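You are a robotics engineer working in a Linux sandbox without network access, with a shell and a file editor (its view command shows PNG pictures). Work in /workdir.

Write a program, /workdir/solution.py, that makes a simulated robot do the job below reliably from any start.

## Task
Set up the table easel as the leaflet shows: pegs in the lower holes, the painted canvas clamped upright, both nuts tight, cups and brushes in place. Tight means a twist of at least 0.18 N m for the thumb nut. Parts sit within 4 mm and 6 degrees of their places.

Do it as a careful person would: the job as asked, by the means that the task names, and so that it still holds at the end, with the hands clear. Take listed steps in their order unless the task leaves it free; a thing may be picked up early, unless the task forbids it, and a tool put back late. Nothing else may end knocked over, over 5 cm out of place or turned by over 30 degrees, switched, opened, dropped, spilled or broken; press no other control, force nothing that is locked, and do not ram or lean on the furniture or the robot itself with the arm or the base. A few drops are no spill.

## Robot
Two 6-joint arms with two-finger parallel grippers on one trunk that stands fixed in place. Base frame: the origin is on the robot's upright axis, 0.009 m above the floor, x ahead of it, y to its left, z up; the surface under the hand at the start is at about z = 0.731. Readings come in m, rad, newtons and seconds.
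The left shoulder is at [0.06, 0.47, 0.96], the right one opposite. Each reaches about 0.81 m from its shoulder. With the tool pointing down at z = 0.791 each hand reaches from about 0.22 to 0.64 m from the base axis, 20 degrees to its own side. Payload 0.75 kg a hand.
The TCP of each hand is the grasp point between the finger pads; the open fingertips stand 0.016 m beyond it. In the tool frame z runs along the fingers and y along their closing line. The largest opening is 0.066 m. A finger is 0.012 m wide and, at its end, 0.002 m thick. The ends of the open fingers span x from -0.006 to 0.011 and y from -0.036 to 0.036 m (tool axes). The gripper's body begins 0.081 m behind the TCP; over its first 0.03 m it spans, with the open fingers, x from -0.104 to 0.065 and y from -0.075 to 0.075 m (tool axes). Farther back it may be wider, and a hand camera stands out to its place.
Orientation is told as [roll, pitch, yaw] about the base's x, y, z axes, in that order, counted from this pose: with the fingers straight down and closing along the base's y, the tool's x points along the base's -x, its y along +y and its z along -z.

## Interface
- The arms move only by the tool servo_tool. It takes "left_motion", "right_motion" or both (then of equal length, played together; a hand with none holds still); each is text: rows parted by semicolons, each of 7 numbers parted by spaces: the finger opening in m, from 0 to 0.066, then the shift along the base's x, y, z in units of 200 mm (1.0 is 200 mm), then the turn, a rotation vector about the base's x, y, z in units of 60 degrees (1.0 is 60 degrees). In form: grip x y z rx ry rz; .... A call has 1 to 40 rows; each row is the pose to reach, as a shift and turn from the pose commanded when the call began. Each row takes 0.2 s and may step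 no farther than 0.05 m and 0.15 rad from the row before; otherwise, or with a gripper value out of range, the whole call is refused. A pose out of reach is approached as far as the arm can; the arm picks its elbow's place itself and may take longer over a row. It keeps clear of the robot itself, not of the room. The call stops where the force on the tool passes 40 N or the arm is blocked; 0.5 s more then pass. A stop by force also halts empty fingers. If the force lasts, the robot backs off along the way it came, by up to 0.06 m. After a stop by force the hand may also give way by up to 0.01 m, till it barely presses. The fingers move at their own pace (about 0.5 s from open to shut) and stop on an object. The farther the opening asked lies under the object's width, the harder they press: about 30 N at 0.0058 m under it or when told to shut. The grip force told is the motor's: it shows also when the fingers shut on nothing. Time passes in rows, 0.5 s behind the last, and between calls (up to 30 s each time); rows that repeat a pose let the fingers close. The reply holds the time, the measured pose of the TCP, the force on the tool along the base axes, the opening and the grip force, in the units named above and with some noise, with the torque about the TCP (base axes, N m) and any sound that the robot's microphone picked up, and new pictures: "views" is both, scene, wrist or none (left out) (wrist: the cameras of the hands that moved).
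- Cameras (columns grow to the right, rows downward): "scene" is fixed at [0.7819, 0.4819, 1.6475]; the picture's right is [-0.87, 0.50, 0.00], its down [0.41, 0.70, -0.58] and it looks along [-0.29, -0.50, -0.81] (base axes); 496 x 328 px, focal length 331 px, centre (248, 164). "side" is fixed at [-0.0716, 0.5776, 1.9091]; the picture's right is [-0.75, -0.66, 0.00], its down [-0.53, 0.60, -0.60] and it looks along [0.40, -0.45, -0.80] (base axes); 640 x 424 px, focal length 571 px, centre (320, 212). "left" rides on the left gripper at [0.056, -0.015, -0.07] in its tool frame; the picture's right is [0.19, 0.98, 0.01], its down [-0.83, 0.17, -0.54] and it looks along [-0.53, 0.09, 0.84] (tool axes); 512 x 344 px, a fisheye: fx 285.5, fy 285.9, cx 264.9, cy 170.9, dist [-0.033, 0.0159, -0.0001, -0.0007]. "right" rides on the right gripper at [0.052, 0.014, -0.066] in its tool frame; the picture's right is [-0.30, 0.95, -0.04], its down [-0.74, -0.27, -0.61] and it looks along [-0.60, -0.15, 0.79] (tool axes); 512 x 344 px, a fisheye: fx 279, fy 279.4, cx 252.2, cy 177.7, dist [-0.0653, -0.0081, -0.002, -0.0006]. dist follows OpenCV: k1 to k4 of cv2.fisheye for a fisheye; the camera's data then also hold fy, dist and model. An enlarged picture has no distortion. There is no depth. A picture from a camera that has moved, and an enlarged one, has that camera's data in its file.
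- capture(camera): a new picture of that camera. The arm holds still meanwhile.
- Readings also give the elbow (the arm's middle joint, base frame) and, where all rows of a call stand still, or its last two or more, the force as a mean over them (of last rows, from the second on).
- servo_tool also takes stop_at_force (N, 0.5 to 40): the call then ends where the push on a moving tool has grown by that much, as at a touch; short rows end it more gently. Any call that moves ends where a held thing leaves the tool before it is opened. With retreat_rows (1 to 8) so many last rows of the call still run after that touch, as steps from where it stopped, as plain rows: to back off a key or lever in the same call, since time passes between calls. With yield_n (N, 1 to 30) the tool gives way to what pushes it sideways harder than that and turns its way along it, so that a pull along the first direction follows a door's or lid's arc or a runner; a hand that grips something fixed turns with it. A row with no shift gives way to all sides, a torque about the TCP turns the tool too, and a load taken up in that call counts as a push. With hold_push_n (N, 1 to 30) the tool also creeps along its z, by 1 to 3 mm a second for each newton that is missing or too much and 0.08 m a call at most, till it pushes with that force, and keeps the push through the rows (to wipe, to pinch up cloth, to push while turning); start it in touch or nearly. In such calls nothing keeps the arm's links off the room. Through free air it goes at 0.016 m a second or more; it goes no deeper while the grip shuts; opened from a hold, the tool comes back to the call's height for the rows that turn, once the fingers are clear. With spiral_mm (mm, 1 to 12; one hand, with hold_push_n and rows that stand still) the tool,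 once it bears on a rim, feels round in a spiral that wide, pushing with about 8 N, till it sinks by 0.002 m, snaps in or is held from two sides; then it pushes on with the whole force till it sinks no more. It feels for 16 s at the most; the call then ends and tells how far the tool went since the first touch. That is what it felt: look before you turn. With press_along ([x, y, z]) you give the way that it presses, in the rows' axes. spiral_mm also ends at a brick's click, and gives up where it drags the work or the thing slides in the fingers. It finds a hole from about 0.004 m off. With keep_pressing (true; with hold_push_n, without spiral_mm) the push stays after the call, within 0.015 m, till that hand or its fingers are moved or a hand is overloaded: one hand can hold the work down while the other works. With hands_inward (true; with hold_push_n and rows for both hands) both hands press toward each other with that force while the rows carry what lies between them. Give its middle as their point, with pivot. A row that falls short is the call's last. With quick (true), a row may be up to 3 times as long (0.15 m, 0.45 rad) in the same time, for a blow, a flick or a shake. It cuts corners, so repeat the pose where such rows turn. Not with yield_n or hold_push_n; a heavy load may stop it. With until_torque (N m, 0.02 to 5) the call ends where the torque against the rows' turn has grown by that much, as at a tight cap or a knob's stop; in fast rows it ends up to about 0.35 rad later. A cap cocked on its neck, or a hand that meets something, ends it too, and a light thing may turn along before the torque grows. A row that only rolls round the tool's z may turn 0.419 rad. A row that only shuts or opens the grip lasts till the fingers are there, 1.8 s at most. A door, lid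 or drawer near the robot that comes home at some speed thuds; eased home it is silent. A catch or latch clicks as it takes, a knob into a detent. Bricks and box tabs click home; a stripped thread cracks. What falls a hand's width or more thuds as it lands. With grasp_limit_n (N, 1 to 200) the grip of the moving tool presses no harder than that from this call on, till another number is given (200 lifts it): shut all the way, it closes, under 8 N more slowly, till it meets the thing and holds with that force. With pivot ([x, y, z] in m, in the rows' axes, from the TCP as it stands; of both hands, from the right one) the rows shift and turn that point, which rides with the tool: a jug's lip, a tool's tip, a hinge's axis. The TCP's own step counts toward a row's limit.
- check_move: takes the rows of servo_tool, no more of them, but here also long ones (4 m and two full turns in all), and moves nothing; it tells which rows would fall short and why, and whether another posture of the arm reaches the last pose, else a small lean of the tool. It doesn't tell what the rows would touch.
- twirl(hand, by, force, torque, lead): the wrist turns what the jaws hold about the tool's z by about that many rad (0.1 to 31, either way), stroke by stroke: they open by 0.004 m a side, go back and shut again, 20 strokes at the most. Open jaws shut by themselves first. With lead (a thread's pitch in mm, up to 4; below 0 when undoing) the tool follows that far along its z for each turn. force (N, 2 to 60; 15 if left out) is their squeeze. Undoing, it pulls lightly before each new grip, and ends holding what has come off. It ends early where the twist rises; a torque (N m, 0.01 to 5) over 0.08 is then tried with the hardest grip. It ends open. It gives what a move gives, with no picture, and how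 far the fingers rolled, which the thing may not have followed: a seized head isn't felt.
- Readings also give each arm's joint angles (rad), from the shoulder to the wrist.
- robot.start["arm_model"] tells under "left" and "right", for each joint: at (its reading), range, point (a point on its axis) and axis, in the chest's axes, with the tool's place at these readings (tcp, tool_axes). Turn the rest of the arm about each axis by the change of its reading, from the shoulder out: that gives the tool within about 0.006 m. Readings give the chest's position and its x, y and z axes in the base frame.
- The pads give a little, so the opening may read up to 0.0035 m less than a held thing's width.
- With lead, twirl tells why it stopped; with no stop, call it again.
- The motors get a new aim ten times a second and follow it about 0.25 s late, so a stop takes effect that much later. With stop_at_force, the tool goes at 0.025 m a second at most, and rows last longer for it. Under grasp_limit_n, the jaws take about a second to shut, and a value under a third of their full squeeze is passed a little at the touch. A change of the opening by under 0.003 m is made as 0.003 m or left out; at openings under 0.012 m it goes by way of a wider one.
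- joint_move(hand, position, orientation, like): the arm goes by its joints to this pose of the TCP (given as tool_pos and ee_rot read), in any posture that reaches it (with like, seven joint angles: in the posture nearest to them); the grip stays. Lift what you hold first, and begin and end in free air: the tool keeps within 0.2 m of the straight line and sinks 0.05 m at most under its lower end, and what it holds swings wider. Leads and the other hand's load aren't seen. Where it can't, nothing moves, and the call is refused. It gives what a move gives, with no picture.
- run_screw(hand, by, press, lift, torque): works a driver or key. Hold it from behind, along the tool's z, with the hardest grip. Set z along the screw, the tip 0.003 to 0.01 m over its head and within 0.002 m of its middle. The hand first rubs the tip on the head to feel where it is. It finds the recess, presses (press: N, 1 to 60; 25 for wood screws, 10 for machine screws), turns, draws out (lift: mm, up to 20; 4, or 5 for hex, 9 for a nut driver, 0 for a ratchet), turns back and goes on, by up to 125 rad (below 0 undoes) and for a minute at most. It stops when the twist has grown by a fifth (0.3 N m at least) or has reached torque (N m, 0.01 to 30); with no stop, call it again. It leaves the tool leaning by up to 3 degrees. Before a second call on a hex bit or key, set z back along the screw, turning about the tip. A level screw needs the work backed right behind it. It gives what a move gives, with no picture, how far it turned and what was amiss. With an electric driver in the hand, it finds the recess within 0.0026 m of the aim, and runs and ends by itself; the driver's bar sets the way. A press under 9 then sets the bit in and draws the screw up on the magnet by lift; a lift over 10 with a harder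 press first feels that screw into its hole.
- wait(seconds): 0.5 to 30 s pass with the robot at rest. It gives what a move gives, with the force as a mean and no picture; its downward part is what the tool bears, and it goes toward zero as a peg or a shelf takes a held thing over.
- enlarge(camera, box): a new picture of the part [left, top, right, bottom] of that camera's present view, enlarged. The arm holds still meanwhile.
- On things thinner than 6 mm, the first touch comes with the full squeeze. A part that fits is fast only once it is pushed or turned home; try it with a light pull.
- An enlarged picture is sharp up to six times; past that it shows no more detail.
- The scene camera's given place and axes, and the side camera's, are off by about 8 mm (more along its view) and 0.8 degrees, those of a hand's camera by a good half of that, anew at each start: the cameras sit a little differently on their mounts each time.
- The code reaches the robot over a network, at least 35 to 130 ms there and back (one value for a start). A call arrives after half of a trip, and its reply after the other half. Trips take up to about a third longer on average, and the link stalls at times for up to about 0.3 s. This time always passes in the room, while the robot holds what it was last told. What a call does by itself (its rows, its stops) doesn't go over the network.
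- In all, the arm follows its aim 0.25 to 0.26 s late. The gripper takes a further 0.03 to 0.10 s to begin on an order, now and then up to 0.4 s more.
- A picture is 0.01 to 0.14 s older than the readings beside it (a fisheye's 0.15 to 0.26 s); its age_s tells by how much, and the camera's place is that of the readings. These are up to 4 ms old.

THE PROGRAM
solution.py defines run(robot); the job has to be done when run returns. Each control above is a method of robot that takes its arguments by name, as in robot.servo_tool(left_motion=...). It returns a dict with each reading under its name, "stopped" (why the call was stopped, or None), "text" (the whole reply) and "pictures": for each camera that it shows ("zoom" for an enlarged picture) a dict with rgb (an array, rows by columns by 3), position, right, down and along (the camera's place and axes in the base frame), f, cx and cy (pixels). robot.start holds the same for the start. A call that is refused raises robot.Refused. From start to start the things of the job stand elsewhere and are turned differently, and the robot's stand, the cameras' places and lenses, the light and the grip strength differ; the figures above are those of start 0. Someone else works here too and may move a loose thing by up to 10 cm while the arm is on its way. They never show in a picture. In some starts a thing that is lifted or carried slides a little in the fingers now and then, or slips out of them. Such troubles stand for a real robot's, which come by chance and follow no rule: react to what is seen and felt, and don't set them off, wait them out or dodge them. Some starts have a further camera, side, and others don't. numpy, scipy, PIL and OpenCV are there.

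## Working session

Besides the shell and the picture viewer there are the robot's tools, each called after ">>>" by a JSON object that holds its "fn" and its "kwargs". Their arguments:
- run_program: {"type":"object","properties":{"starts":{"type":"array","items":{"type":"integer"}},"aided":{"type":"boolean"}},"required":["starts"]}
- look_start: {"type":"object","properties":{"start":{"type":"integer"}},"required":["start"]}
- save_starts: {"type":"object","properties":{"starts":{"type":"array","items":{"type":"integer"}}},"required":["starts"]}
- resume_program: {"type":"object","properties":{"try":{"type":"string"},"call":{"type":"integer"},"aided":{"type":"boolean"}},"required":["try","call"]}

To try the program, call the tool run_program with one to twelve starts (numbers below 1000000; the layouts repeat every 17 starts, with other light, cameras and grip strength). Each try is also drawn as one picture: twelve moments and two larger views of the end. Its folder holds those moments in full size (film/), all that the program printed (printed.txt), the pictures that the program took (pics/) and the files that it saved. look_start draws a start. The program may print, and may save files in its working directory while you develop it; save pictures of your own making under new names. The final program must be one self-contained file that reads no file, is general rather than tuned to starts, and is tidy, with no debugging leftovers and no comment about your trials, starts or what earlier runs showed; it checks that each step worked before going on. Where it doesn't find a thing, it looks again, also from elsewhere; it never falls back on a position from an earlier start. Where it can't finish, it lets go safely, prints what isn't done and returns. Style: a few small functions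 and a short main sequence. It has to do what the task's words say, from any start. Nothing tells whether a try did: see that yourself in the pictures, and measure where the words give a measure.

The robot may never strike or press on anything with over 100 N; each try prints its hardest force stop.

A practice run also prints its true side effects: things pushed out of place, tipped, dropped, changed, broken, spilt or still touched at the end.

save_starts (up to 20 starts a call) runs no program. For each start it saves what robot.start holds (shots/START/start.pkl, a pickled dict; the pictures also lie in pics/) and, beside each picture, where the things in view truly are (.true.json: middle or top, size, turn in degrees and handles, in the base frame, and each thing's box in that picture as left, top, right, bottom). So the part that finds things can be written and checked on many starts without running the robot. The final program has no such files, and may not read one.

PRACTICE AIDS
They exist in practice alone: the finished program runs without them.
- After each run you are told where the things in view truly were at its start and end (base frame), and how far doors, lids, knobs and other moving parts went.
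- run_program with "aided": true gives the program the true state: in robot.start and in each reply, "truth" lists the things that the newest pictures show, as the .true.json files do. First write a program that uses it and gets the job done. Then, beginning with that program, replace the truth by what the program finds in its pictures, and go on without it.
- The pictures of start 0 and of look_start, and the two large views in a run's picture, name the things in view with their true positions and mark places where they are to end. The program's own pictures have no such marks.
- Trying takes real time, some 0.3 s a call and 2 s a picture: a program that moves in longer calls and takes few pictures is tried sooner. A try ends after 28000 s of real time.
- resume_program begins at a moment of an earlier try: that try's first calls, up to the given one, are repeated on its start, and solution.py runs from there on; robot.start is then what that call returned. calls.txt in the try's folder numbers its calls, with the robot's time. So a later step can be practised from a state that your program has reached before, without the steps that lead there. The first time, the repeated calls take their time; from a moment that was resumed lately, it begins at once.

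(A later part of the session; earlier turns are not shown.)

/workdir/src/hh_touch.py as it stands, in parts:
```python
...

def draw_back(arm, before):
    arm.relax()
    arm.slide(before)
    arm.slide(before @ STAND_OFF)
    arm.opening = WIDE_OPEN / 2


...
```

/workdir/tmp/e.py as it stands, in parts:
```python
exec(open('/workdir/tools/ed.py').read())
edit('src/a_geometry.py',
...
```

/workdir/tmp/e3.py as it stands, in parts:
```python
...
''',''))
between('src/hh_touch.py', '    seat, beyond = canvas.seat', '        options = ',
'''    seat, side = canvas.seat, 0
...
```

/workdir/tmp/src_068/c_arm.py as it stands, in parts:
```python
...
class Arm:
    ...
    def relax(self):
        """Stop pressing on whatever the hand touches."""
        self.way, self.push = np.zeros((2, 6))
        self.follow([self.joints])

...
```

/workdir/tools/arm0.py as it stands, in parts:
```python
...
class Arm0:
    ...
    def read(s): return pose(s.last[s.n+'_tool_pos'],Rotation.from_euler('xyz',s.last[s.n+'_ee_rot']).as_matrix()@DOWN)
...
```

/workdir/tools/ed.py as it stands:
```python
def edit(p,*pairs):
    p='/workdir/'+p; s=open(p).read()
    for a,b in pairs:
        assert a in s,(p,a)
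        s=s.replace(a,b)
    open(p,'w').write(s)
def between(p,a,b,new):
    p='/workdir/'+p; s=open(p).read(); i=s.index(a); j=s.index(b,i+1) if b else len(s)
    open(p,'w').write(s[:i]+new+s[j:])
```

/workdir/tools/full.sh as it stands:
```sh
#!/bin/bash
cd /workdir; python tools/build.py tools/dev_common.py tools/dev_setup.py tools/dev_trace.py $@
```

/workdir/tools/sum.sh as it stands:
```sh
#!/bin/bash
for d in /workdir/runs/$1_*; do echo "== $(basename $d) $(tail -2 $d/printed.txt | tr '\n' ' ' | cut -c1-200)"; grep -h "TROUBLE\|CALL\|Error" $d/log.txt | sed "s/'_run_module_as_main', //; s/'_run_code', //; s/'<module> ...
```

```bash
cd /workdir && cat src/g_search.py
```

```text
# ---------------------------------------------------------------- finding the parts

SURE, LIKELY = 0.72, 0.58        # scores of a fit
TABLE_SPAN = (0.3, 0.56)
TUMBLED = [0.005, 0.005, 0.008, 0.3, 0.3, 0.3]
LOOSE = [0.005] * 3 + [0.05, 0.05, 0.15]


def colouring(views, shape, at):
    """From 0 to 1: whether the views show a shape's colour where it would be."""
    if shape.tint is None:
        return 1
    seen = []
    for view in views:
        pixels = view.pixels(carry(at, shape.spots))
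        seen += list(likeness(chroma(sample(view.blurred(1), pixels[view.shows(pixels)])) - view.cast, shape.tint))
    return min(1.7 * sum(seen) / (len(seen) + 1), 1)


def lies(name):
    """The ways a part can rest on a level top, the usual one first."""
    rolls = {"upright": (0, 90), "canvas": (0, 90), "ledge": (0, 90, 190, 270), "clamp": (0, 90, 180, 270),
             "peg": (0, 90, 180), "nut": (0, 90, 180), "cup": (0, 90, 180)}.get(name, (0, 90))
    poses = [pose(axes=turn(X * roll * DEG)) for roll in rolls] + [hinge(1, np.pi / 2)] * (name == "upright")
    return [shifted(at, -Z * carry(at, SHAPES[name].rows[:, :3])[:, 2].min() * (at[2, 2] < 1)) for at in poses]


def best_views(views, thing, count=4):
    points = carry(thing.pose, thing.shape.rows[::5, :3])
    detail = [view.shows(view.pixels(points)).mean() * view.focus[0] / norm(points[0] - view.pose[:3, 3]) for view in views]
    return [views[k] for k in np.argsort(detail)[-count:]]


def mask_known(bench, views, but=None):
    """Mark the edges of the known things as showing nothing, so that they are not taken for those of another."""
    known = [(thing.shape, thing.pose) for thing in bench.things if thing is not but]
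    for view in views:
        for shape, at in known + [(MAT, bench.mat.pose)]:
            point, tangent, _, _ = seen_edges(view, shape, at, [cover for cover in known if cover[1] is not at])
            ends = np.stack([view.pixels(carry(at, point + tangent * way * MM)) for way in (-4, 4)], 1)
            widths = 4 * MM * view.focus[0] / norm(carry(at, point) - view.pose[:3, 3])
            for (a, b), width in zip(ends.round().astype(int).tolist(), widths):
                cv2.line(view.free, a, b, 0, int(width) + 1)
    return views


def judge(bench, thing, views, tries):
    """Fit a thing to the views, and tell how well they bear it out."""
    tilt = 0.15 if thing.name in ("nut", "cup") else 0.04 if thing.name in RAILS or thing.pose[2, 2] < 0.9 else 0.015
    about = pose(carry(thing.pose, thing.shape.spots.mean(0)) if thing.shape.tint else thing.pose[:3, 3])
    spread = [0.004, 0.004, 0.002, tilt, tilt, 0.03 if thing.name in RAILS + ("canvas",) else 0.15]
    fit = bench.refit(thing, views, spread, about, tries=tries)
    if thing.tumbled:
        thing.pose = fit.pose
        fit = bench.refit(thing, views, TUMBLED, pose(carry(fit.pose, thing.shape.middle)), tries=5 * tries - 4)
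    thing.pose = fit.pose
    seen = fit.count / (fit.count + 10 + 0.06 * len(thing.shape.rows) * thing.tumbled)
    return fit.support * seen * (0.7 + 0.3 * colouring(views, thing.shape, fit.pose))


def examine(bench, thing):
    """Judge a thing from near by. One that has tumbled may lie the other way round than it seemed to."""
    views = bench.look_twice(bench.arm_for(thing), thing.corners(0.012), [thing])
    if not thing.tumbled:
        return judge(bench, thing, views, 16)
    found = [(judge(bench, thing, mask_known(bench, views, thing), 16), thing.pose)]
    for axis in np.eye(3) * (thing.name != "canvas"):
        thing.pose = found[0][1] @ nudged(np.eye(4), np.r_[0, 0, 0, np.pi * axis], thing.shape.middle)
        found.append((judge(bench, thing, views, 3) - 0.02, thing.pose))
    score, thing.pose = max(found, key=lambda entry: entry[0])
    return score


def likeliest(bench, grid, name, any_way=False):
    """The best match for a part among the free places of a grid: its score and the part."""
    found, overhang = [], np.ptp(SHAPES[name].rows[:, :3], axis=0).max() / 2
    for rise, slack in [(0, 2 * MM), (0.011, overhang), (0.021, 0.01)][:None if any_way else 1]:
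        places = np.insert(grid.places, [2, 2], [bench.floor + rise + 0.011, 0], 2)[..., None, :]
        free = Obstacles(bench.things + bench.furniture[1:]).gap(places) > 4 * MM
        free &= Obstacles(bench.things + bench.furniture).gap(places - (0, 0, 0.02, 0)) < 2 * MM + slack
        if rise:
            free &= Obstacles(bench.things).gap(places) < 0.011 + slack
        for lie in lies(name)[:None if any_way else 1] * int(free.any()):
            lying = Shape().join(SHAPES[name], lie)
            period = 360 / len(spins(name)) if abs(lie[2, 2]) > 0.9 else 360
            scores, yaws = grid.match(lying, bench.floor + rise, np.arange(0, period, min(15, 0.3 / norm(lying.rows[:, :2]).max())) * DEG)
            for cell in grid.peaks(scores * free, 3 - any_way, 0.02):
                for spin in {"ledge": (0, 180), "clamp": (0, 180), "upright": (0, 45, 90, 135)}.get(name, (0,)):
                    thing = Thing(name, SHAPES[name], flat_pose(*grid.places[cell], bench.floor + rise, yaws[cell] + spin * DEG) @ lie)
                    thing.tumbled = any_way
                    found.append((judge(bench, thing, best_views(grid.views, thing), 1) + 0.3 * scores[cell], thing))
    things = [thing for _, thing in sorted(found, key=lambda entry: -entry[0])[:4 if any_way else 1]]
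    return max(((judge(bench, thing, best_views(grid.views, thing), 16), thing) for thing in things), key=lambda entry: entry[0])


def turn_face_forward(canvas, views):
    """The painted face is the one that is not plain."""
    vote = 0
    for view in views:
        facing_side = unit(carry(inverse(canvas.pose), view.pose[:3, 3]))[1]
        face = np.mgrid[-66:67:4, 6:7, 20:93:4].reshape(3, -1).T * (1, np.sign(facing_side), 1) * MM
        pixels = view.pixels(carry(canvas.pose, face))
        colours = chroma(sample(view.blurred(1), pixels[view.shows(pixels)]))
        if len(colours) and abs(facing_side) > 0.2:
            vote += facing_side * len(colours) * np.sign(np.median(norm(colours - np.median(colours, 0))) - 0.07)
    if vote > 0:
        canvas.pose = canvas.pose @ hinge(2, np.pi)


def search(bench, names, views, middle, span, any_way=False):
    """Add the named parts to the bench where the views show them; look closer where in doubt. Tells the rest."""
    grid, missing = Grid(views, middle[:2] - span, middle[:2] + span, 2 * MM), []
    for name in names:
        score, thing = likeliest(bench, grid, name, any_way)
        bench.things.append(thing)
        if 0.25 < score < SURE + any_way:
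            score = examine(bench, thing)
        if score < LIKELY:
            missing.append(bench.things.pop().name)
        elif name == "canvas":
            turn_face_forward(thing, views)
    return missing


def scan_table(bench):
    places = [carry(bench.mat.pose, (x, y, 0))[:2] for y in np.linspace(-0.42, 0.36, 6) for x in (-0.14, 0, 0.14)]
    return bench.scan(places)


def peer_behind(bench):
    """Pictures of the table behind the canvas, which hides it from the front."""
    views = []
    for canvas in [thing for thing in bench.things if thing.name == "canvas" and not thing.holder]:
        for x in (-0.05, 0.05):
            patch = slab((-0.04, -0.04, 0), (0.04, 0.04, 0.02), shifted(canvas.pose @ pose(X * x), X * 0.05))
            views += bench.look_twice(bench.arm_for(patch), patch.corners(0), [])
    return views


def take_stock(bench, names):
    """Find the loose parts, the large ones first. Those that stay hidden are looked for again when they are needed."""
    names = sorted(names, key=lambda name: -sum(half.prod() for _, half in SHAPES[name].boxes))
    views = [view for view, _, _ in bench.sightings]
    for more_views in (scan_table, peer_behind, scan_table):
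        if names:
            views += more_views(bench)
            names = search(bench, names, views, bench.mat.pose[:3, 3], TABLE_SPAN)
    bench.unexplored = []


def found_at_seat(bench, seat):
    """A part that has slipped from the fingers over its seat may have fallen in, or stuck on the way."""
    part = Thing(seat.name, seat.shape, seat.pose)
    points = np.vstack([part.corners(0.012), part.corners(0.012) + seat.pose[:3, 2] * seat.depth])
    slides = [pose(Z * height) for height in np.arange(0.006, seat.depth + 0.01, 0.006)]
    fit = bench.refit(part, bench.look_twice(bench.arm_for(part), points, []), LOOSE, tries=16, slides=slides)
    if fit.support > LIKELY:
        part.holder, part.seat, part.pose = bench.base, seat, fit.pose
        bench.things.append(part)
    return fit.support > LIKELY


def found_in(bench, name, views, middle, span):
    return not search(bench, [name], mask_known(bench, views), middle, span, any_way=True)


def look_for(bench, seat):
    """Search for a seat's part round the place where it was seen last, then all over the table."""
    middle = bench.last_seen.get(seat.name)
    if middle is None or not (norm(middle[:2] - seat.pose[:2, 3]) < 0.08 and found_at_seat(bench, seat) or
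                              found_in(bench, seat.name, bench.scan(middle[:2] + search_pattern(0.08, 7)), middle, 0.24)):
        if not found_in(bench, seat.name, scan_table(bench) + peer_behind(bench), bench.mat.pose[:3, 3], TABLE_SPAN):
            raise Trouble(f"the {seat.name} is not to be found")
    bench.last_seen.pop(seat.name, None)


def locate(bench, part):
    """Make sure where a loose part lies."""
    for _ in range(2):
        known = part.pose
        if examine(bench, part) > LIKELY:
            return
        part.pose = known
    bench.lose(part)
    raise Trouble(f"the {part.name} has gone")
```

>>> {"fn": "resume_program", "kwargs": {"try": "068_start113", "call": 1059, "aided": true}}

```text
start 113: the program ran to its end; ended at 2404 s after 192 calls; force stops 0; side effects: none; picture: runs/069_start113/film.png
truly, at the start (base frame, m): easel base middle [0.391, -0.057, 0.773], turned -87.0 degrees; easel upright middle [0.581, -0.012, 0.859], turned 78.0 degrees; rest peg middle [0.247, -0.331, 0.753], turned 107.0 degrees; easel upright middle [0.575, -0.155, 0.859], turned -90.0 degrees; rest peg middle [0.26, -0.363, 0.759], turned 64.0 degrees; cross rail middle [0.365, 0.249, 0.749], turned 73.0 degrees; picture ledge middle [0.648, 0.228, 0.752], turned -147.0 degrees; top clamp middle [0.509, 0.199, 0.752], turned -115.0 degrees; head rail middle [0.461, 0.221, 0.748], turned 64.0 degrees; painted canvas middle [0.56, -0.36, 0.792], turned 83.0 degrees; dipper cup middle [0.385, -0.244, 0.761], turned 139.0 degrees; dipper cup middle [0.499, -0.415, 0.761], turned -47.0 degrees; blue stencil brush middle [0.461, -0.348, 0.802], turned 18.0 degrees; green stencil brush middle [0.454, -0.412, 0.797], turned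 41.0 degrees; yellow stencil brush middle [0.473, -0.259, 0.792], turned -147.0 degrees; thumb nut middle [0.403, -0.339, 0.749], turned 176.0 degrees
truly, at the end (base frame, m): easel base middle [0.358, -0.051, 0.773], turned -75.0 degrees; easel upright middle [0.388, -0.105, 0.882], turned -75.0 degrees; rest peg middle [0.339, 0.006, 0.825], turned 96.0 degrees; easel upright middle [0.358, 0.011, 0.882], turned -75.0 degrees; rest peg middle [0.37, -0.109, 0.825], turned -46.0 degrees; cross rail middle [0.36, -0.05, 0.808], turned 105.0 degrees; picture ledge middle [0.356, -0.051, 0.842], turned -75.0 degrees; top clamp middle [0.378, -0.045, 0.947], turned -76.0 degrees; head rail middle [0.391, -0.041, 0.981], turned 104.0 degrees; painted canvas middle [0.36, -0.049, 0.896], turned -76.0 degrees; dipper cup middle [0.385, -0.245, 0.761], turned 139.0 degrees; dipper cup middle [0.498, -0.415, 0.761], turned -47.0 degrees; blue stencil brush middle [0.461, -0.348, 0.802], turned 18.0 degrees; green stencil brush middle [0.453, -0.413, 0.797], turned 41.0 degrees; yellow stencil brush middle [0.472, -0.259, 0.792], turned -147.0 degrees; thumb nut middle [0.378, 0.017, 0.994], turned -82.0 degrees
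fitted 10 [1250 t2404 cpu12] MB 314
```

```bash
cd /workdir; cut -c1-190 runs/069_start113/log.txt | grep -v "register\|STATE"
```

```text
  touch right [ 0.   -0.78  0.63] [-0.7 -0.3  0.7] [0.8 0.9 1.3] [1068 t2005 cpu4]
  press True 1 [-1.8  0.4 -0.2] [1.4 0.  4.7]
    0 come nut moved [ 2.7  0.7 -0.   0.3  0.7  3.1] sup 0.88 78 0.94
  helper [-1.9  0.7 -0.3] [ 0.8 -0.8  4.6]
    stroke 1 left 120 (120.0, 6) 0.12  120 [ 0.4 -0.5  0.2] T 0.07 F [-4. -2. -0.] 0.0258 [1084 t2028 cpu4]
PEGS stroke 1 120 peg [-61,-8,58]/84 peg [59,-9,58]/85 led [0,-10,75]/5 can [0,-13,130]/10 cla [-1,-6,183]/11 [1086 t2030 cpu4]
    stroke 7 left 120 (120.0, 6) 0.12  120 [-0.1  0.1 -0.1] T 0.06 F [-4. -4. -1.] 0.0259 [1109 t2107 cpu5]
PEGS stroke 9 120 peg [-60,-9,58]/84 peg [59,-9,58]/85 led [-1,-11,75]/4 can [0,-15,129]/11 cla [0,-7,182]/11 [1119 t2134 cpu5]
    stroke 13 left 120 (120.0, 6) 0.12  120 [-0.  -0.5 -0.9] T 0.08 F [-5. -3. -0.] 0.0259 [1134 t2186 cpu5]
PEGS stroke 17 120 peg [-61,-8,58]/84 peg [59,-9,58]/85 led [-1,-11,75]/4 can [-1,-15,129]/12 cla [-1,-7,183]/12 [1152 t2241 cpu5]
    stroke 19 left 120 (120.0, 6) 0.12 STOP 18 [-0.4 -0.2 -0.8] T -0.1 F [-2. -0.  0.] 0.0254 [1159 t2262 cpu5]
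    stroke 20 left 120 (78.0, 2) 0.12 STOP 53 [ 0.6 -0.   0.8] T 0.04 F [ 1. -0.  0.] 0.0253 [1164 t2270 cpu5]
    twist 0.41 idle [-3 -2 -1 -3  0  1  0  4  3] T [20  3 23 24 24 31 41] w [8 5 4 3 3 4 4] drift 2.3 lever 0.0 [1186 t2296 cpu5]
    twist 0.45 idle [-1  3  0  3 -1 -1  0  2  3] T [23 29 22 13 13 25 31 45] w [8 9 9 8 5 4 3 4] drift 1.8 lever 0.01 [1207 t2323 cpu6]
  helper [-2.9  2.7 -0.2] [0.9 0.4 1.3]
  ASTRAY [1213 t2332 cpu6] right [ 2.2  2.2  7.4  0.8 -0.8  0.3] joints [-0.1  0.  -1.4  0.7  0.5 -0.4] at [  8. -27. 112.   0.  95.   8.] ['tighten', 'park', 'go', '_']
    0 find_base base moved [ 0.2 -0.7  0.  -0.   0.  -0.1] sup 0.71 207 0.92
    1 misplacement nut moved [ 0.9  0.4 -0.2 -1.5  0.4 -6.6] sup 0.84 166 0.86
  MISPLACED nut [-0.9  3.6 -5.6] tilt 0.8
  ASTRAY [1230 t2364 cpu9] right [ 1.9  2.3  7.2  0.5 -0.4  0.4] joints [-0.1 -0.3 -0.9 -0.9  0.8  0.8] at [ 36. -19. 141.  62.  17. -39.] ['canvas_offset', 'look', 'go', '_']
    edge -1.0
    edge 0.5
    edge -2.5
    edge -3.0
  CANVAS [-1.7  0.   0. ]
  ASTRAY [1237 t2379 cpu10] right [ 2.3  1.2  6.9 -0.8  0.7 -0.2] joints [-0.5  0.4 -2.3  1.2  1.7 -2.2] at [ 83.   7.  96. -43.  71. -79.] ['look_twice', 'look', 'go', '_']
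    6 misplacement ledge moved [ 0.6  1.3 -0.5  0.7 -3.3 -0.3] sup 0.89 336 0.91
  MISPLACED ledge [-1.1  1.  -0.3] tilt 3.4
  ASTRAY [1243 t2388 cpu11] right [ 3.1 -0.9  8.  -0.1  0.4  0.4] joints [-0.3  0.6 -2.4 -0.4  1.9  1.3] at [  21.   12.   87.   48.   77. -127.] ['look_twice', 'look', 'go', '_']
  ASTRAY [1246 t2394 cpu12] right [ 2.   3.5  8.  -0.1 -0.5  0. ] joints [ 0.1  0.7 -2.2 -0.2  1.3 -0.7] at [  72.    5.   88.  -31.   67. -164.] ['look_twice', 'look', 'go', '_']
    7 misplacement clamp moved [ 0.7  1.6  0.8 -0.1  1.6 -0.8] sup 0.86 280 0.84
  MISPLACED clamp [-1.3  0.9  1. ] tilt 1.6
  ASTRAY [1250 t2404 cpu12] right [ 2.4  3.3  8.4  0.9 -1.4 -0. ] joints [ 0.1 -0.3 -1.4  0.7  0.2  0.2] at [  8. -27. 112.   0.  95.   8.] ['withdraw', 'park', 'go', '_']
PEGS end blu [314,21,40]/0 cro [0,0,43]/10 cup [194,-18,-8]/0 cup [388,46,3]/0 bas [0,4,8]/0 upr [-60,1,118]/11 upr [60,0,118]/10 gre [374,-2,31]/0 hea [-1,2,219]/169 can [-1,-15,129]/12 led
```

```bash
cd /workdir; for d in runs/06[68]_*; do echo $d $(grep -c "ASTRAY.*left" $d/log.txt) $(grep -c "ASTRAY.*right" $d/log.txt); done; grep -h "ASTRAY\|STATE n" runs/068_start113/log.txt | cut -c1-130 | head -30; sed -n '1206,1216p' runs/069_start113/calls.txt | cut -c1-250
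```

```text
runs/066_start102 0 0
runs/066_start103 0 0
runs/066_start107 0 0
runs/066_start108 0 0
runs/066_start110 0 0
runs/066_start114 0 0
runs/066_start116 0 0
runs/066_start118 0 0
runs/068_start104 0 10
runs/068_start105 0 2
runs/068_start106 1 1
runs/068_start109 0 3
runs/068_start111 2 4
runs/068_start112 5 4
runs/068_start113 6 0
runs/068_start117 7 5
  ASTRAY [155 t338 cpu90] left [ 5.3  3.9  3.5 -0.4 -0.5  0.5] joints [ 0.6 -0.5  0.4  0.6 -0.2 -0.5] at [-68.  37.  73.  55.  62.
  ASTRAY [168 t365 cpu96] left [ 7.9  4.6  0.   0.3 -0.3  0.6] joints [ 0.9  0.1 -0.1  0.3 -0.1  0.2] at [-70.  38.  72.  54.  68.
  ASTRAY [181 t391 cpu102] left [ 8.3  5.2 -0.2  0.7  0.1  0.3] joints [ 1.   0.1 -0.1  0.1 -0.1  1. ] at [-72.  39.  71.  53.  72
STATE n9 call 1059 time 1986.8
STATE n10 call 1352 time 2587.1
  ASTRAY [1472 t2915 cpu488] left [ 1.2 -3.1  7.8  0.7 -0.4  0.1] joints [-1.5 -0.1 -1.4  0.6  0.9 -1.5] at [ 14. -28. 112.   0.  
  ASTRAY [1498 t2960 cpu492] left [ 1.2 -0.5  6.8  0.6 -0.3  0.7] joints [-0.4 -1.  -0.7  1.6 -0.2 -2.8] at [-25.  -1. 125. -58.  
  ASTRAY [1516 t2999 cpu496] left [ 2.  -2.7  5.7  0.5  0.  -0.1] joints [-1.3  0.3 -1.3  0.5  0.9 -1.2] at [ 14. -28. 112.   0.  
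1206 2321.8 s servo_tool
1207 2323.1 s servo_tool
1208 2324.4 s servo_tool
1209 2325.9 s servo_tool
1210 2326.7 s servo_tool
1211 2327.8 s servo_tool
1212 2329.0 s servo_tool
1213 2331.9 s servo_tool
1214 2333.8 s servo_tool
1215 2335.0 s wait
1216 2335.1 s enlarge
```

```bash
cd /workdir && python - <<'E'
exec(open('/workdir/tools/ed.py').read())
edit('src/hh_touch.py',("""def draw_back(arm, before):
    arm.relax()""","""def draw_back(arm, before):
    arm.sure = False        # a stop of the other arm resets this one's aim, too
    arm.relax()"""))
E
tools/full.sh; rm -rf tmp/src_070; cp -r src tmp/src_070; df -h /workdir | tail -1
```

```text
2553 lines
/dev/vda        252G   17G   65G  21% /
```

>>> {"fn": "run_program", "kwargs": {"starts": [120,121,122,125,130,131,133,134]}}

```text
start 120: the program ran to its end; ended at 2811 s after 1570 calls; force stops 0; side effects: none; picture: runs/070_start120/film.png
truly, at the start (base frame, m): easel base middle [0.466, -0.111, 0.777], turned -100.0 degrees; easel upright middle [0.633, -0.015, 0.864], turned 88.0 degrees; rest peg middle [0.344, -0.102, 0.763], turned -111.0 degrees; easel upright middle [0.627, -0.155, 0.864], turned 88.0 degrees; rest peg middle [0.488, -0.358, 0.763], turned -129.0 degrees; cross rail middle [0.379, 0.175, 0.753], turned 88.0 degrees; picture ledge middle [0.453, 0.174, 0.757], turned 76.0 degrees; top clamp middle [0.574, 0.167, 0.756], turned 91.0 degrees; head rail middle [0.647, 0.174, 0.752], turned -78.0 degrees; painted canvas middle [0.628, -0.39, 0.796], turned 88.0 degrees; dipper cup middle [0.441, -0.288, 0.765], turned 114.0 degrees; dipper cup middle [0.396, -0.554, 0.759], turned 34.0 degrees; blue stencil brush middle [0.531, -0.43, 0.807], turned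 90.0 degrees; green stencil brush middle [0.531, -0.321, 0.802], turned 120.0 degrees; yellow stencil brush middle [0.504, -0.392, 0.797], turned -60.0 degrees; thumb nut middle [0.389, -0.398, 0.754], turned 12.0 degrees
truly, at the end (base frame, m): easel base middle [0.467, -0.11, 0.777], turned -100.0 degrees; easel upright middle [0.493, -0.055, 0.887], turned 79.0 degrees; rest peg middle [0.474, -0.051, 0.829], turned -94.0 degrees; easel upright middle [0.472, -0.172, 0.887], turned 79.0 degrees; rest peg middle [0.453, -0.168, 0.829], turned 77.0 degrees; cross rail middle [0.47, -0.111, 0.812], turned 80.0 degrees; picture ledge middle [0.465, -0.11, 0.846], turned -100.0 degrees; top clamp middle [0.488, -0.114, 0.951], turned -100.0 degrees; head rail middle [0.501, -0.117, 0.985], turned -100.0 degrees; painted canvas middle [0.469, -0.111, 0.9], turned -100.0 degrees; dipper cup middle [0.454, 0.016, 0.773], turned 57.0 degrees; dipper cup middle [0.523, 0.003, 0.773], turned -116.0 degrees; blue stencil brush middle [0.49, -0.242, 0.815], turned -138.0 degrees; green stencil brush middle [0.445, -0.234, 0.81], turned -180.0 degrees; yellow stencil brush middle [0.399, -0.226, 0.805], turned 70.0 degrees; thumb nut middle [0.513, -0.058, 0.999], turned 124.0 degrees
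fitted 16 [1570 t2811 cpu285] MB 503

start 121: the program ran to its end; ended at 3089 s after 1658 calls; force stops 0; side effects: none; picture: runs/070_start121/film.png
truly, at the start (base frame, m): easel base middle [0.408, 0.069, 0.767], turned -87.0 degrees; easel upright middle [0.566, 0.175, 0.854], turned 94.0 degrees; rest peg middle [0.553, -0.152, 0.753], turned -166.0 degrees; easel upright middle [0.576, 0.035, 0.854], turned -89.0 degrees; rest peg middle [0.312, -0.053, 0.753], turned 40.0 degrees; cross rail middle [0.257, 0.412, 0.743], turned -89.0 degrees; picture ledge middle [0.383, 0.35, 0.747], turned 87.0 degrees; top clamp middle [0.476, 0.368, 0.746], turned 81.0 degrees; head rail middle [0.576, 0.388, 0.742], turned 62.0 degrees; painted canvas middle [0.601, -0.199, 0.786], turned 94.0 degrees; dipper cup middle [0.318, -0.275, 0.755], turned 47.0 degrees; dipper cup middle [0.355, -0.318, 0.755], turned 149.0 degrees; blue stencil brush middle [0.491, -0.295, 0.797], turned -172.0 degrees; green stencil brush middle [0.493, -0.167, 0.792], turned 110.0 degrees; yellow stencil brush middle [0.501, -0.205, 0.787], turned 105.0 degrees; thumb nut middle [0.587, -0.3, 0.744], turned -1.0 degrees
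truly, at the end (base frame, m): easel base middle [0.408, 0.07, 0.767], turned -87.0 degrees; easel upright middle [0.421, 0.131, 0.877], turned 94.0 degrees; easel upright middle [0.427, 0.011, 0.877], turned -87.0 degrees; rest peg middle [0.401, 0.13, 0.819], turned -90.0 degrees; cross rail middle [0.411, 0.071, 0.802], turned -87.0 degrees; picture ledge middle [0.406, 0.071, 0.836], turned -87.0 degrees; top clamp middle [0.429, 0.072, 0.941], turned -87.0 degrees; head rail middle [0.443, 0.073, 0.975], turned -87.0 degrees; painted canvas middle [0.411, 0.071, 0.89], turned -87.0 degrees; dipper cup middle [0.366, 0.19, 0.763], turned 57.0 degrees; dipper cup middle [0.436, 0.194, 0.763], turned -158.0 degrees; blue stencil brush middle [0.461, -0.053, 0.805], turned -39.0 degrees; green stencil brush middle [0.415, -0.055, 0.8], turned -136.0 degrees; yellow stencil brush middle [0.369, -0.058, 0.795], turned 102.0 degrees; thumb nut middle [0.448, 0.013, 0.989], turned 10.0 degrees; thumb nut middle [0.441, 0.132, 0.989], turned 2.0 degrees
fitted 16 [1658 t3089 cpu319] MB 459

start 122: the program ran to its end; ended at 2744 s after 1573 calls; force stops 0; side effects: none; picture: runs/070_start122/film.png
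truly, at the start (base frame, m): easel base middle [0.416, -0.03, 0.783], turned -93.0 degrees; easel upright middle [0.598, 0.081, 0.869], turned 85.0 degrees; rest peg middle [0.305, -0.033, 0.768], turned 102.0 degrees; easel upright middle [0.587, -0.059, 0.869], turned 85.0 degrees; rest peg middle [0.286, -0.228, 0.768], turned 96.0 degrees; cross rail middle [0.341, 0.265, 0.758], turned 66.0 degrees; picture ledge middle [0.445, 0.237, 0.762], turned 100.0 degrees; top clamp middle [0.533, 0.221, 0.761], turned 83.0 degrees; head rail middle [0.617, 0.339, 0.757], turned 154.0 degrees; painted canvas middle [0.578, -0.294, 0.801], turned 85.0 degrees; dipper cup middle [0.351, -0.268, 0.77], turned -24.0 degrees; dipper cup middle [0.42, -0.451, 0.764], turned -45.0 degrees; blue stencil brush middle [0.478, -0.286, 0.812], turned -66.0 degrees; green stencil brush middle [0.483, -0.221, 0.807], turned -146.0 degrees; yellow stencil brush middle [0.451, -0.36, 0.802], turned 47.0 degrees; thumb nut middle [0.414, -0.275, 0.759], turned -113.0 degrees
truly, at the end (base frame, m): easel base middle [0.416, -0.03, 0.783], turned -93.0 degrees; easel upright middle [0.434, 0.029, 0.892], turned 87.0 degrees; rest peg middle [0.415, 0.03, 0.834], turned 80.0 degrees; easel upright middle [0.429, -0.09, 0.892], turned 87.0 degrees; rest peg middle [0.41, -0.089, 0.834], turned 94.0 degrees; cross rail middle [0.418, -0.03, 0.818], turned 87.0 degrees; picture ledge middle [0.414, -0.03, 0.852], turned -93.0 degrees; top clamp middle [0.437, -0.03, 0.956], turned -93.0 degrees; head rail middle [0.45, -0.031, 0.991], turned 86.0 degrees; painted canvas middle [0.419, -0.029, 0.905], turned -92.0 degrees; dipper cup middle [0.386, 0.094, 0.778], turned 30.0 degrees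; dipper cup middle [0.456, 0.091, 0.778], turned 155.0 degrees; blue stencil brush middle [0.456, -0.157, 0.82], turned -44.0 degrees; green stencil brush middle [0.41, -0.155, 0.815], turned -19.0 degrees; yellow stencil brush middle [0.364, -0.153, 0.81], turned 62.0 degrees; thumb nut middle [0.45, -0.09, 1.004], turned -141.0 degrees
fitted 16 [1573 t2744 cpu332] MB 451

start 125: the program ran to its end; ended at 2664 s after 1526 calls; force stops 0; side effects: none; picture: runs/070_start125/film.png
truly, at the start (base frame, m): easel base middle [0.456, -0.05, 0.772], turned 78.0 degrees; easel upright middle [0.631, 0.079, 0.858], turned 86.0 degrees; rest peg middle [0.535, -0.26, 0.757], turned 90.0 degrees; easel upright middle [0.619, -0.06, 0.858], turned 85.0 degrees; rest peg middle [0.369, -0.223, 0.757], turned 99.0 degrees; cross rail middle [0.36, 0.252, 0.747], turned 84.0 degrees; picture ledge middle [0.451, 0.269, 0.751], turned 78.0 degrees; top clamp middle [0.555, 0.27, 0.75], turned -82.0 degrees; head rail middle [0.644, 0.275, 0.746], turned 91.0 degrees; painted canvas middle [0.609, -0.295, 0.79], turned 85.0 degrees; dipper cup middle [0.419, -0.25, 0.76], turned -107.0 degrees; dipper cup middle [0.458, -0.471, 0.754], turned -64.0 degrees; blue stencil brush middle [0.5, -0.326, 0.801], turned 17.0 degrees; green stencil brush middle [0.509, -0.287, 0.796], turned -66.0 degrees; yellow stencil brush middle [0.515, -0.222, 0.791], turned -64.0 degrees; thumb nut middle [0.619, -0.404, 0.748], turned -27.0 degrees
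truly, at the end (base frame, m): easel base middle [0.456, -0.05, 0.772], turned 78.0 degrees; easel upright middle [0.453, 0.012, 0.881], turned 77.0 degrees; rest peg middle [0.472, 0.008, 0.824], turned -99.0 degrees; easel upright middle [0.428, -0.105, 0.881], turned 78.0 degrees; rest peg middle [0.447, -0.11, 0.824], turned 86.0 degrees; cross rail middle [0.454, -0.05, 0.807], turned 78.0 degrees; picture ledge middle [0.458, -0.051, 0.841], turned 78.0 degrees; top clamp middle [0.434, -0.046, 0.946], turned 78.0 degrees; head rail middle [0.422, -0.043, 0.98], turned 77.0 degrees; painted canvas middle [0.451, -0.049, 0.894], turned 78.0 degrees; dipper cup middle [0.465, -0.177, 0.768], turned 76.0 degrees; dipper cup middle [0.396, -0.162, 0.768], turned -99.0 degrees; blue stencil brush middle [0.438, 0.083, 0.809], turned -26.0 degrees; green stencil brush middle [0.483, 0.073, 0.804], turned 69.0 degrees; yellow stencil brush middle [0.528, 0.063, 0.799], turned 74.0 degrees; thumb nut middle [0.433, 0.016, 0.993], turned 60.0 degrees
fitted 16 [1526 t2664 cpu252] MB 482

start 130: the program ran to its end; ended at 2976 s after 1570 calls; force stops 0; side effects: none; picture: runs/070_start130/film.png
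truly, at the start (base frame, m): easel base middle [0.39, -0.057, 0.773], turned -87.0 degrees; easel upright middle [0.581, -0.012, 0.859], turned 78.0 degrees; rest peg middle [0.247, -0.331, 0.753], turned 107.0 degrees; easel upright middle [0.575, -0.155, 0.859], turned -90.0 degrees; rest peg middle [0.26, -0.363, 0.759], turned 64.0 degrees; cross rail middle [0.365, 0.249, 0.749], turned 73.0 degrees; picture ledge middle [0.648, 0.227, 0.752], turned -147.0 degrees; top clamp middle [0.509, 0.199, 0.752], turned -115.0 degrees; head rail middle [0.461, 0.221, 0.748], turned 64.0 degrees; painted canvas middle [0.56, -0.36, 0.792], turned 83.0 degrees; dipper cup middle [0.385, -0.245, 0.761], turned 139.0 degrees; dipper cup middle [0.498, -0.415, 0.761], turned -47.0 degrees; blue stencil brush middle [0.461, -0.348, 0.802], turned 18.0 degrees; green stencil brush middle [0.453, -0.413, 0.797], turned 41.0 degrees; yellow stencil brush middle [0.473, -0.259, 0.792], turned -147.0 degrees; thumb nut middle [0.403, -0.34, 0.749], turned 176.0 degrees
truly, at the end (base frame, m): easel base middle [0.39, -0.056, 0.773], turned -87.0 degrees; easel upright middle [0.403, 0.004, 0.882], turned 93.0 degrees; rest peg middle [0.384, 0.004, 0.825], turned 85.0 degrees; easel upright middle [0.409, -0.115, 0.882], turned -88.0 degrees; rest peg middle [0.39, -0.117, 0.825], turned 63.0 degrees; cross rail middle [0.393, -0.057, 0.808], turned 93.0 degrees; picture ledge middle [0.388, -0.056, 0.842], turned -87.0 degrees; top clamp middle [0.411, -0.055, 0.947], turned -87.0 degrees; head rail middle [0.424, -0.054, 0.981], turned 92.0 degrees; painted canvas middle [0.393, -0.056, 0.896], turned -87.0 degrees; dipper cup middle [0.349, 0.064, 0.769], turned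 75.0 degrees; dipper cup middle [0.419, 0.067, 0.769], turned 56.0 degrees; blue stencil brush middle [0.443, -0.18, 0.81], turned 49.0 degrees; green stencil brush middle [0.397, -0.182, 0.805], turned 65.0 degrees; yellow stencil brush middle [0.351, -0.184, 0.8], turned 17.0 degrees; thumb nut middle [0.423, 0.005, 0.995], turned -89.0 degrees
fitted 16 [1570 t2976 cpu452] MB 446

start 131: the program ran to its end; ended at 3341 s after 1693 calls; force stops 0; side effects: none; picture: runs/070_start131/film.png
truly, at the start (base frame, m): easel base middle [0.391, -0.045, 0.771], turned 107.0 degrees; easel upright middle [0.617, 0.047, 0.857], turned 92.0 degrees; rest peg middle [0.472, -0.289, 0.757], turned 6.0 degrees; easel upright middle [0.593, -0.11, 0.857], turned 88.0 degrees; rest peg middle [0.324, -0.233, 0.757], turned -167.0 degrees; cross rail middle [0.354, 0.242, 0.747], turned -100.0 degrees; picture ledge middle [0.44, 0.248, 0.75], turned -95.0 degrees; top clamp middle [0.552, 0.205, 0.75], turned 106.0 degrees; head rail middle [0.673, 0.262, 0.745], turned 23.0 degrees; painted canvas middle [0.622, -0.328, 0.79], turned 89.0 degrees; dipper cup middle [0.564, -0.297, 0.759], turned -42.0 degrees; dipper cup middle [0.594, -0.427, 0.759], turned -91.0 degrees; blue stencil brush middle [0.501, -0.319, 0.8], turned 25.0 degrees; green stencil brush middle [0.512, -0.283, 0.795], turned 172.0 degrees; yellow stencil brush middle [0.522, -0.413, 0.79], turned -123.0 degrees; thumb nut middle [0.308, -0.328, 0.743], turned -51.0 degrees
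truly, at the end (base frame, m): easel base middle [0.392, -0.045, 0.771], turned 107.0 degrees; easel upright middle [0.36, 0.008, 0.88], turned 106.0 degrees; rest peg middle [0.378, 0.013, 0.823], turned 136.0 degrees; easel upright middle [0.394, -0.107, 0.88], turned 107.0 degrees; rest peg middle [0.412, -0.101, 0.823], turned -71.0 degrees; cross rail middle [0.389, -0.046, 0.806], turned 106.0 degrees; picture ledge middle [0.394, -0.045, 0.84], turned 107.0 degrees; top clamp middle [0.371, -0.052, 0.945], turned 107.0 degrees; head rail middle [0.358, -0.054, 0.979], turned -73.0 degrees; painted canvas middle [0.389, -0.046, 0.893], turned 107.0 degrees; dipper cup middle [0.461, -0.152, 0.767], turned 76.0 degrees; dipper cup middle [0.393, -0.172, 0.767], turned 39.0 degrees; blue stencil brush middle [0.312, 0.063, 0.808], turned -29.0 degrees; green stencil brush middle [0.356, 0.075, 0.803], turned -143.0 degrees; yellow stencil brush middle [0.4, 0.088, 0.798], turned -95.0 degrees; thumb nut middle [0.374, -0.113, 0.992], turned -115.0 degrees
fitted 16 [1693 t3340 cpu542] MB 505

start 133: the program ran to its end; ended at 2716 s after 1493 calls; force stops 0; side effects: none; picture: runs/070_start133/film.png
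truly, at the start (base frame, m): easel base middle [0.423, -0.11, 0.786], turned 97.0 degrees; easel upright middle [0.552, 0.02, 0.873], turned 90.0 degrees; rest peg middle [0.271, -0.335, 0.772], turned -55.0 degrees; easel upright middle [0.552, -0.12, 0.873], turned 90.0 degrees; rest peg middle [0.282, -0.422, 0.772], turned 64.0 degrees; cross rail middle [0.327, 0.224, 0.762], turned 86.0 degrees; picture ledge middle [0.402, 0.194, 0.766], turned 91.0 degrees; top clamp middle [0.475, 0.216, 0.765], turned 98.0 degrees; head rail middle [0.581, 0.284, 0.761], turned -148.0 degrees; painted canvas middle [0.562, -0.355, 0.805], turned 90.0 degrees; dipper cup middle [0.296, -0.238, 0.774], turned 70.0 degrees; dipper cup middle [0.35, -0.536, 0.768], turned 12.0 degrees; blue stencil brush middle [0.442, -0.434, 0.816], turned -14.0 degrees; green stencil brush middle [0.484, -0.35, 0.811], turned 41.0 degrees; yellow stencil brush middle [0.462, -0.29, 0.806], turned 90.0 degrees; thumb nut middle [0.284, -0.154, 0.763], turned 24.0 degrees
truly, at the end (base frame, m): easel base middle [0.422, -0.111, 0.786], turned 96.0 degrees; easel upright middle [0.4, -0.053, 0.896], turned 96.0 degrees; rest peg middle [0.432, -0.17, 0.838], turned -120.0 degrees; easel upright middle [0.413, -0.172, 0.896], turned 96.0 degrees; rest peg middle [0.43, -0.05, 0.834], turned -60.0 degrees; cross rail middle [0.419, -0.111, 0.821], turned 96.0 degrees; picture ledge middle [0.424, -0.111, 0.853], turned 95.0 degrees; top clamp middle [0.401, -0.113, 0.958], turned 96.0 degrees; head rail middle [0.387, -0.114, 0.994], turned 96.0 degrees; painted canvas middle [0.419, -0.112, 0.907], turned 95.0 degrees; dipper cup middle [0.471, -0.228, 0.782], turned -73.0 degrees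; dipper cup middle [0.401, -0.235, 0.782], turned -38.0 degrees; blue stencil brush middle [0.363, 0.01, 0.824], turned 81.0 degrees; green stencil brush middle [0.408, 0.015, 0.819], turned 75.0 degrees; yellow stencil brush middle [0.454, 0.02, 0.814], turned 67.0 degrees; thumb nut middle [0.392, -0.174, 1.008], turned 115.0 degrees
fitted 16 [1493 t2716 cpu243] MB 442

start 134: the program ran to its end; ended at 2886 s after 1626 calls; force stops 0; side effects: none; picture: runs/070_start134/film.png
truly, at the start (base frame, m): easel base middle [0.428, -0.025, 0.783], turned -77.0 degrees; easel upright middle [0.6, 0.1, 0.869], turned 96.0 degrees; rest peg middle [0.336, -0.11, 0.768], turned -2.0 degrees; easel upright middle [0.613, -0.039, 0.869], turned 96.0 degrees; rest peg middle [0.357, -0.273, 0.768], turned 49.0 degrees; cross rail middle [0.291, 0.297, 0.758], turned -67.0 degrees; picture ledge middle [0.385, 0.238, 0.762], turned 94.0 degrees; top clamp middle [0.489, 0.256, 0.761], turned 122.0 degrees; head rail middle [0.592, 0.388, 0.757], turned 10.0 degrees; painted canvas middle [0.644, -0.273, 0.801], turned 95.0 degrees; dipper cup middle [0.316, -0.177, 0.768], turned -15.0 degrees; dipper cup middle [0.591, -0.321, 0.77], turned 102.0 degrees; blue stencil brush middle [0.55, -0.346, 0.812], turned -106.0 degrees; green stencil brush middle [0.519, -0.236, 0.807], turned -168.0 degrees; yellow stencil brush middle [0.544, -0.282, 0.802], turned -39.0 degrees; thumb nut middle [0.35, -0.435, 0.754], turned 18.0 degrees
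truly, at the end (base frame, m): easel base middle [0.428, -0.025, 0.783], turned -77.0 degrees; easel upright middle [0.43, 0.037, 0.892], turned 103.0 degrees; rest peg middle [0.411, 0.032, 0.834], turned -105.0 degrees; easel upright middle [0.457, -0.08, 0.892], turned 102.0 degrees; rest peg middle [0.438, -0.083, 0.834], turned 97.0 degrees; cross rail middle [0.43, -0.025, 0.818], turned 103.0 degrees; picture ledge middle [0.426, -0.025, 0.852], turned -77.0 degrees; top clamp middle [0.449, -0.02, 0.956], turned -77.0 degrees; head rail middle [0.461, -0.018, 0.991], turned -78.0 degrees; painted canvas middle [0.431, -0.026, 0.905], turned -77.0 degrees; dipper cup middle [0.367, 0.086, 0.778], turned -124.0 degrees; dipper cup middle [0.435, 0.102, 0.778], turned -135.0 degrees; blue stencil brush middle [0.5, -0.138, 0.82], turned 27.0 degrees; green stencil brush middle [0.455, -0.148, 0.815], turned -115.0 degrees; yellow stencil brush middle [0.41, -0.158, 0.81], turned -25.0 degrees; thumb nut middle [0.477, -0.075, 1.004], turned 145.0 degrees
fitted 16 [1626 t2886 cpu346] MB 461
```

```bash
cd /workdir; tools/sum.sh 070 130 6; sed -n '/STEP 9 /,/STEP 11 /p' runs/070_start133/log.txt | grep -v "register\|sink" | cut -c1-170; grep "MISPLACED peg\|MISPLACED ledge\|MISPLACED clamp\|MISPLACED canvas" runs/070_start133/log.txt
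```

```text
== 070_start120 fitted 16 [1570 t2811 cpu285] MB 503 
  TROUBLE [414 t709 cpu139] (the peg sticks,) [put_in, set_down, run]
== 070_start121 fitted 16 [1658 t3089 cpu319] MB 459 
  TROUBLE [178 t374 cpu99] (the upright sticks,) [put_in, set_down, run]
== 070_start122 fitted 16 [1573 t2744 cpu332] MB 451 
  TROUBLE [437 t752 cpu132] (the ledge is not where it should be,) [put_in, fetch, take, update]
  TROUBLE [449 t771 cpu137] (the ledge has gone,) [put_in, fetch, locate]
== 070_start125 fitted 16 [1526 t2664 cpu252] MB 482 
== 070_start130 fitted 16 [1570 t2976 cpu452] MB 446 
  TROUBLE [231 t468 cpu122] (the upright is not where it should be,) [put_in, set_down, line_up, update_hold, update]
  TROUBLE [263 t522 cpu127] (the upright sticks,) [put_in, set_down, run]
CALL 496 servo_tool [stopped in row 1 (left hand): the held thing left the tool; the commanded pose is now the measured one]
  TROUBLE [496 t919 cpu169] (the ledge has slipped from the fingers,) [put_in, fetch, take, check_hold]
CALL 1014 servo_tool [stopped in row 5 (right hand): the held thing left the tool; the commanded pose is now the measured one]
  TROUBLE [1015 t1870 cpu263] (the nut has slipped from the fingers,) [put_in, fetch, take, check_hold]
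== 070_start131 fitted 16 [1693 t3340 cpu542] MB 505 
  TROUBLE [440 t890 cpu188] (the peg has gone,) [put_in, fetch, locate]
  TROUBLE [511 t1055 cpu240] (the peg has moved too far in the fingers for this plan,) [put_in, set_down, line_up]
CALL 697 servo_tool [stopped in row 4 (right hand): the held thing left the tool; the commanded pose is now the measured one]
  TROUBLE [698 t1382 cpu281] (the canvas has slipped from the fingers,) [put_in, fetch, take, check_hold]
CALL 1296 servo_tool [heard: thud, stopped in row 20 (right hand): the held thing left the tool; the commanded pose is now the mea
  TROUBLE [1296 t2586 cpu395] (the right arm did not get through,) [put_in, set_down, line_up, go]
== 070_start133 fitted 16 [1493 t2716 cpu243] MB 442 
== 070_start134 fitted 16 [1626 t2886 cpu346] MB 461 
  TROUBLE [237 t455 cpu105] (the upright sticks,) [put_in, set_down, run]
STEP 9 nut [716 t1239 cpu176]
    30 examine nut moved [ 0.3  0.  -0.2 -0.1 -0.  -0.2] sup 0.88 156 0.91
  plan [725 t1262 cpu178] nut 0.47 right pad [ 0.  0. 10.] z [ 0.1   0.   -0.99] y [-0. -1. -0.] seat
    30 take nut moved [ 0.1  0.1  0.4  0.   0.  -0. ] sup 0.86 68 0.92
  plan [734 t1275 cpu179] nut 0.16 right pad [ 0.  0. 10.] z [ 0.1   0.   -0.99] y [-0. -1. -0.] seat
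    30 find_base base moved [-0.  -0.4 -0.   0.  -0.   0.1] sup 0.88 386 0.92
    31 update_hold nut moved [-0.5 -0.2  0.7 -0.1 -0.9 -0. ] sup 0.88 138 0.92
    32 line_up nut moved [ 0.1  1.1  0.  -0.   0.   0. ] sup 0.88 142 0.91
    33 misplacement nut moved [-0.9  0.1 -0.6 -0.1 -0.1  0.6] sup 0.91 156 0.95
  MISPLACED nut [ 0.2  0.9 -0.4] tilt 0.1
STATE n9 call 770 time 1336.0
  touch left [0.   0.87 0.5 ] [0.5 0.3 0.8] [-2.1  1.3  1.6] [777 t1356 cpu185]
  press True 1 [1.6 0.  0.7] [-0.4  0.7  1.6]
    33 come nut moved [-0.9  1.  -1.1 -0.5 -0.1  1.4] sup 0.82 78 0.87
  helper [1.5 0.6 0.2] [-2.  -0.1  3.1]
    stroke 1 right 165 (165.0, 6) 0.12  165 [ 1.7  0.4 -0.9] T 0.03 F [ 3. -3.  0.] 0.0259 [787 t1374 cpu185]
    stroke 7 right 165 (165.0, 6) 0.12  165 [ 0.   0.3 -1.6] T 0.07 F [ 2. -3.  1.] 0.0259 [811 t1461 cpu185]
    stroke 13 right 165 (165.0, 6) 0.12  165 [1.1 0.4 0. ] T 0.06 F [ 2. -2.  1.] 0.0255 [835 t1548 cpu186]
    stroke 14 right 165 (165.0, 6) 0.12 STOP 23 [-1.3 -2.9  1.4] T -0.06 F [-0. -0. -0.] 0.0259 [839 t1558 cpu186]
    stroke 15 right 165 (100.5, 2) 0.12 STOP 76 [-0.6 -1.1 -1.7] T 0.07 F [-0. -0. -0.] 0.0252 [844 t1567 cpu186]
    twist 0.35 idle [ 0  2  0 -3 -5  2  2  4 -2] T [10  4 17 19 21 31 36] w [9 5 5 5 5 5 5] drift 1.0 lever 0.0 [866 t1594 cpu186]
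    twist 0.28 idle [ 1 -4  1  2  2  1  0 -1  2] T [23 19 14  7  8 18 27 29 26] w [9 9 9 5 5 5 5 5 9] drift 1.1 lever 0.0 [888 t1621 cpu186]
  helper [4.8 1.9 0.9] [-0.8 -0.3  0. ]
    33 find_base base moved [ 0.5  0.9 -0.  -0.   0.  -0.1] sup 0.86 397 0.92
    34 misplacement nut moved [ 0.6 -0.1 -0.   1.6 -0.1 -7.9] sup 0.87 156 0.89
  MISPLACED nut [ 0.1  0.9 -5.5] tilt 0.4
STATE s10 call 904 time 1644.6
STEP 10 nut [904 t1645 cpu188]
    34 examine nut moved [-0.   0.2  0.4  0.4  0.1  0.4] sup 0.88 125 0.93
  plan [910 t1655 cpu191] nut 0.82 right pad [ 0.  0. 10.] z [ 0.67  0.   -0.74] y [-0. -1. -0.] seat
    34 take nut moved [ 0.4 -0.2  0.3 -0.  -0.  -0. ] sup 0.85 73 0.92
  plan [924 t1674 cpu192] nut 0.15 right pad [ 0.  0. 10.] z [ 0.67  0.   -0.74] y [-0. -1. -0.] seat
    34 find_base base moved [-0.5 -0.8  0.   0.  -0.   0. ] sup 0.86 343 0.93
    35 update_hold nut moved [-0.5 -0.3 -0.1 -0.  -0.  -0. ] sup 0.87 152 0.91
    36 line_up nut moved [-0.  -0.2 -0.1 -0.  -0.  -0. ] sup 0.93 153 0.96
    37 misplacement nut moved [-0.4  0.6 -0.6 -1.1 -0.3  5.7] sup 0.91 157 0.94
  MISPLACED nut [ 0.7  0.4 -0.6] tilt 0.2
STATE n10 call 957 time 1724.5
  touch left [0.   0.87 0.5 ] [ 0.1 -0.5  0.5] [-2.   2.2  2.5] [965 t1742 cpu197]
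  press True 1 [ 1.  -0.9 -0.3] [-2.2  1.6  2.8]
    37 come nut moved [ 0.4  0.7  0.1 -1.6  0.2  8.6] sup 0.86 78 0.92
  helper [ 1.1 -0.9 -0.3] [-1.3  2.3  3.3]
    stroke 1 right 165 (165.0, 6) 0.12  165 [ 1.  -1.7 -5.4] T 0.05 F [ 5. -3. -4.] 0.0252 [975 t1763 cpu197]
    stroke 7 right 165 (165.0, 6) 0.12  165 [ 1.  -1.  -2.7] T 0.05 F [ 3. -2. -4.] 0.0259 [999 t1852 cpu198]
    stroke 13 right 165 (165.0, 6) 0.12  165 [ 3.3  1.1 -2.2] T 0.09 F [ 2. -1. -5.] 0.0259 [1023 t1943 cpu198]
    stroke 14 right 165 (165.0, 6) 0.12 STOP 33 [-0.  -0.2  1.1] T -0.18 F [-3.  3. -2.] 0.0255 [1027 t1953 cpu198]
    stroke 15 right 165 (100.5, 2) 0.12 STOP 70 [-0.4 -1.7 -0.2] T 0.02 F [-0. -0. -1.] 0.0255 [1032 t1960 cpu198]
    twist 0.32 idle [ 0  0 -3 -3  3  3  1 -2  7] T [22 27 28 32 28 22 20 10  2] w [5 5 5 5 9 9 9 9 5] drift 1.4 lever 0.01 [1056 t1989 cpu198]
    twist 0.29 idle [-1  0  0  1 -5 -1  3 -4 -1] T [14  5 16 28 29 23 19 10  5] w [9 5 5 5 5 9 9 9 5] drift 1.5 lever -0.0 [1078 t2017 cpu198]
  helper [ 3.9 -0.5 -1. ] [-0.7 -0.7  0.3]
    37 find_base base moved [ 0.2  0.7 -0.  -0.   0.  -0.1] sup 0.82 344 0.88
    38 misplacement nut moved [-1.   0.  -0.8  0.3 -0.4 -1.3] sup 0.89 161 0.92
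  MISPLACED nut [ 0.   0.9 -6.1] tilt 0.4
STATE s11 call 1094 time 2041.5
STEP 11 cup [1094 t2042 cpu201]
  MISPLACED peg [-0.3 -0.4 -1.2] tilt 1.7
  MISPLACED peg [ 0.1 -1.1  1. ] tilt 0.7
  MISPLACED ledge [ 0.6 -0.4 -0.7] tilt 2.5
  MISPLACED canvas [0.6 1.8 0.4] tilt 0.2
  MISPLACED clamp [-1.1 -0.7  0.3] tilt 4.8
  MISPLACED ledge [-0.4  0.5 -1.2] tilt 1.6
  MISPLACED clamp [-1.1  1.4 -1.2] tilt 1.3
```

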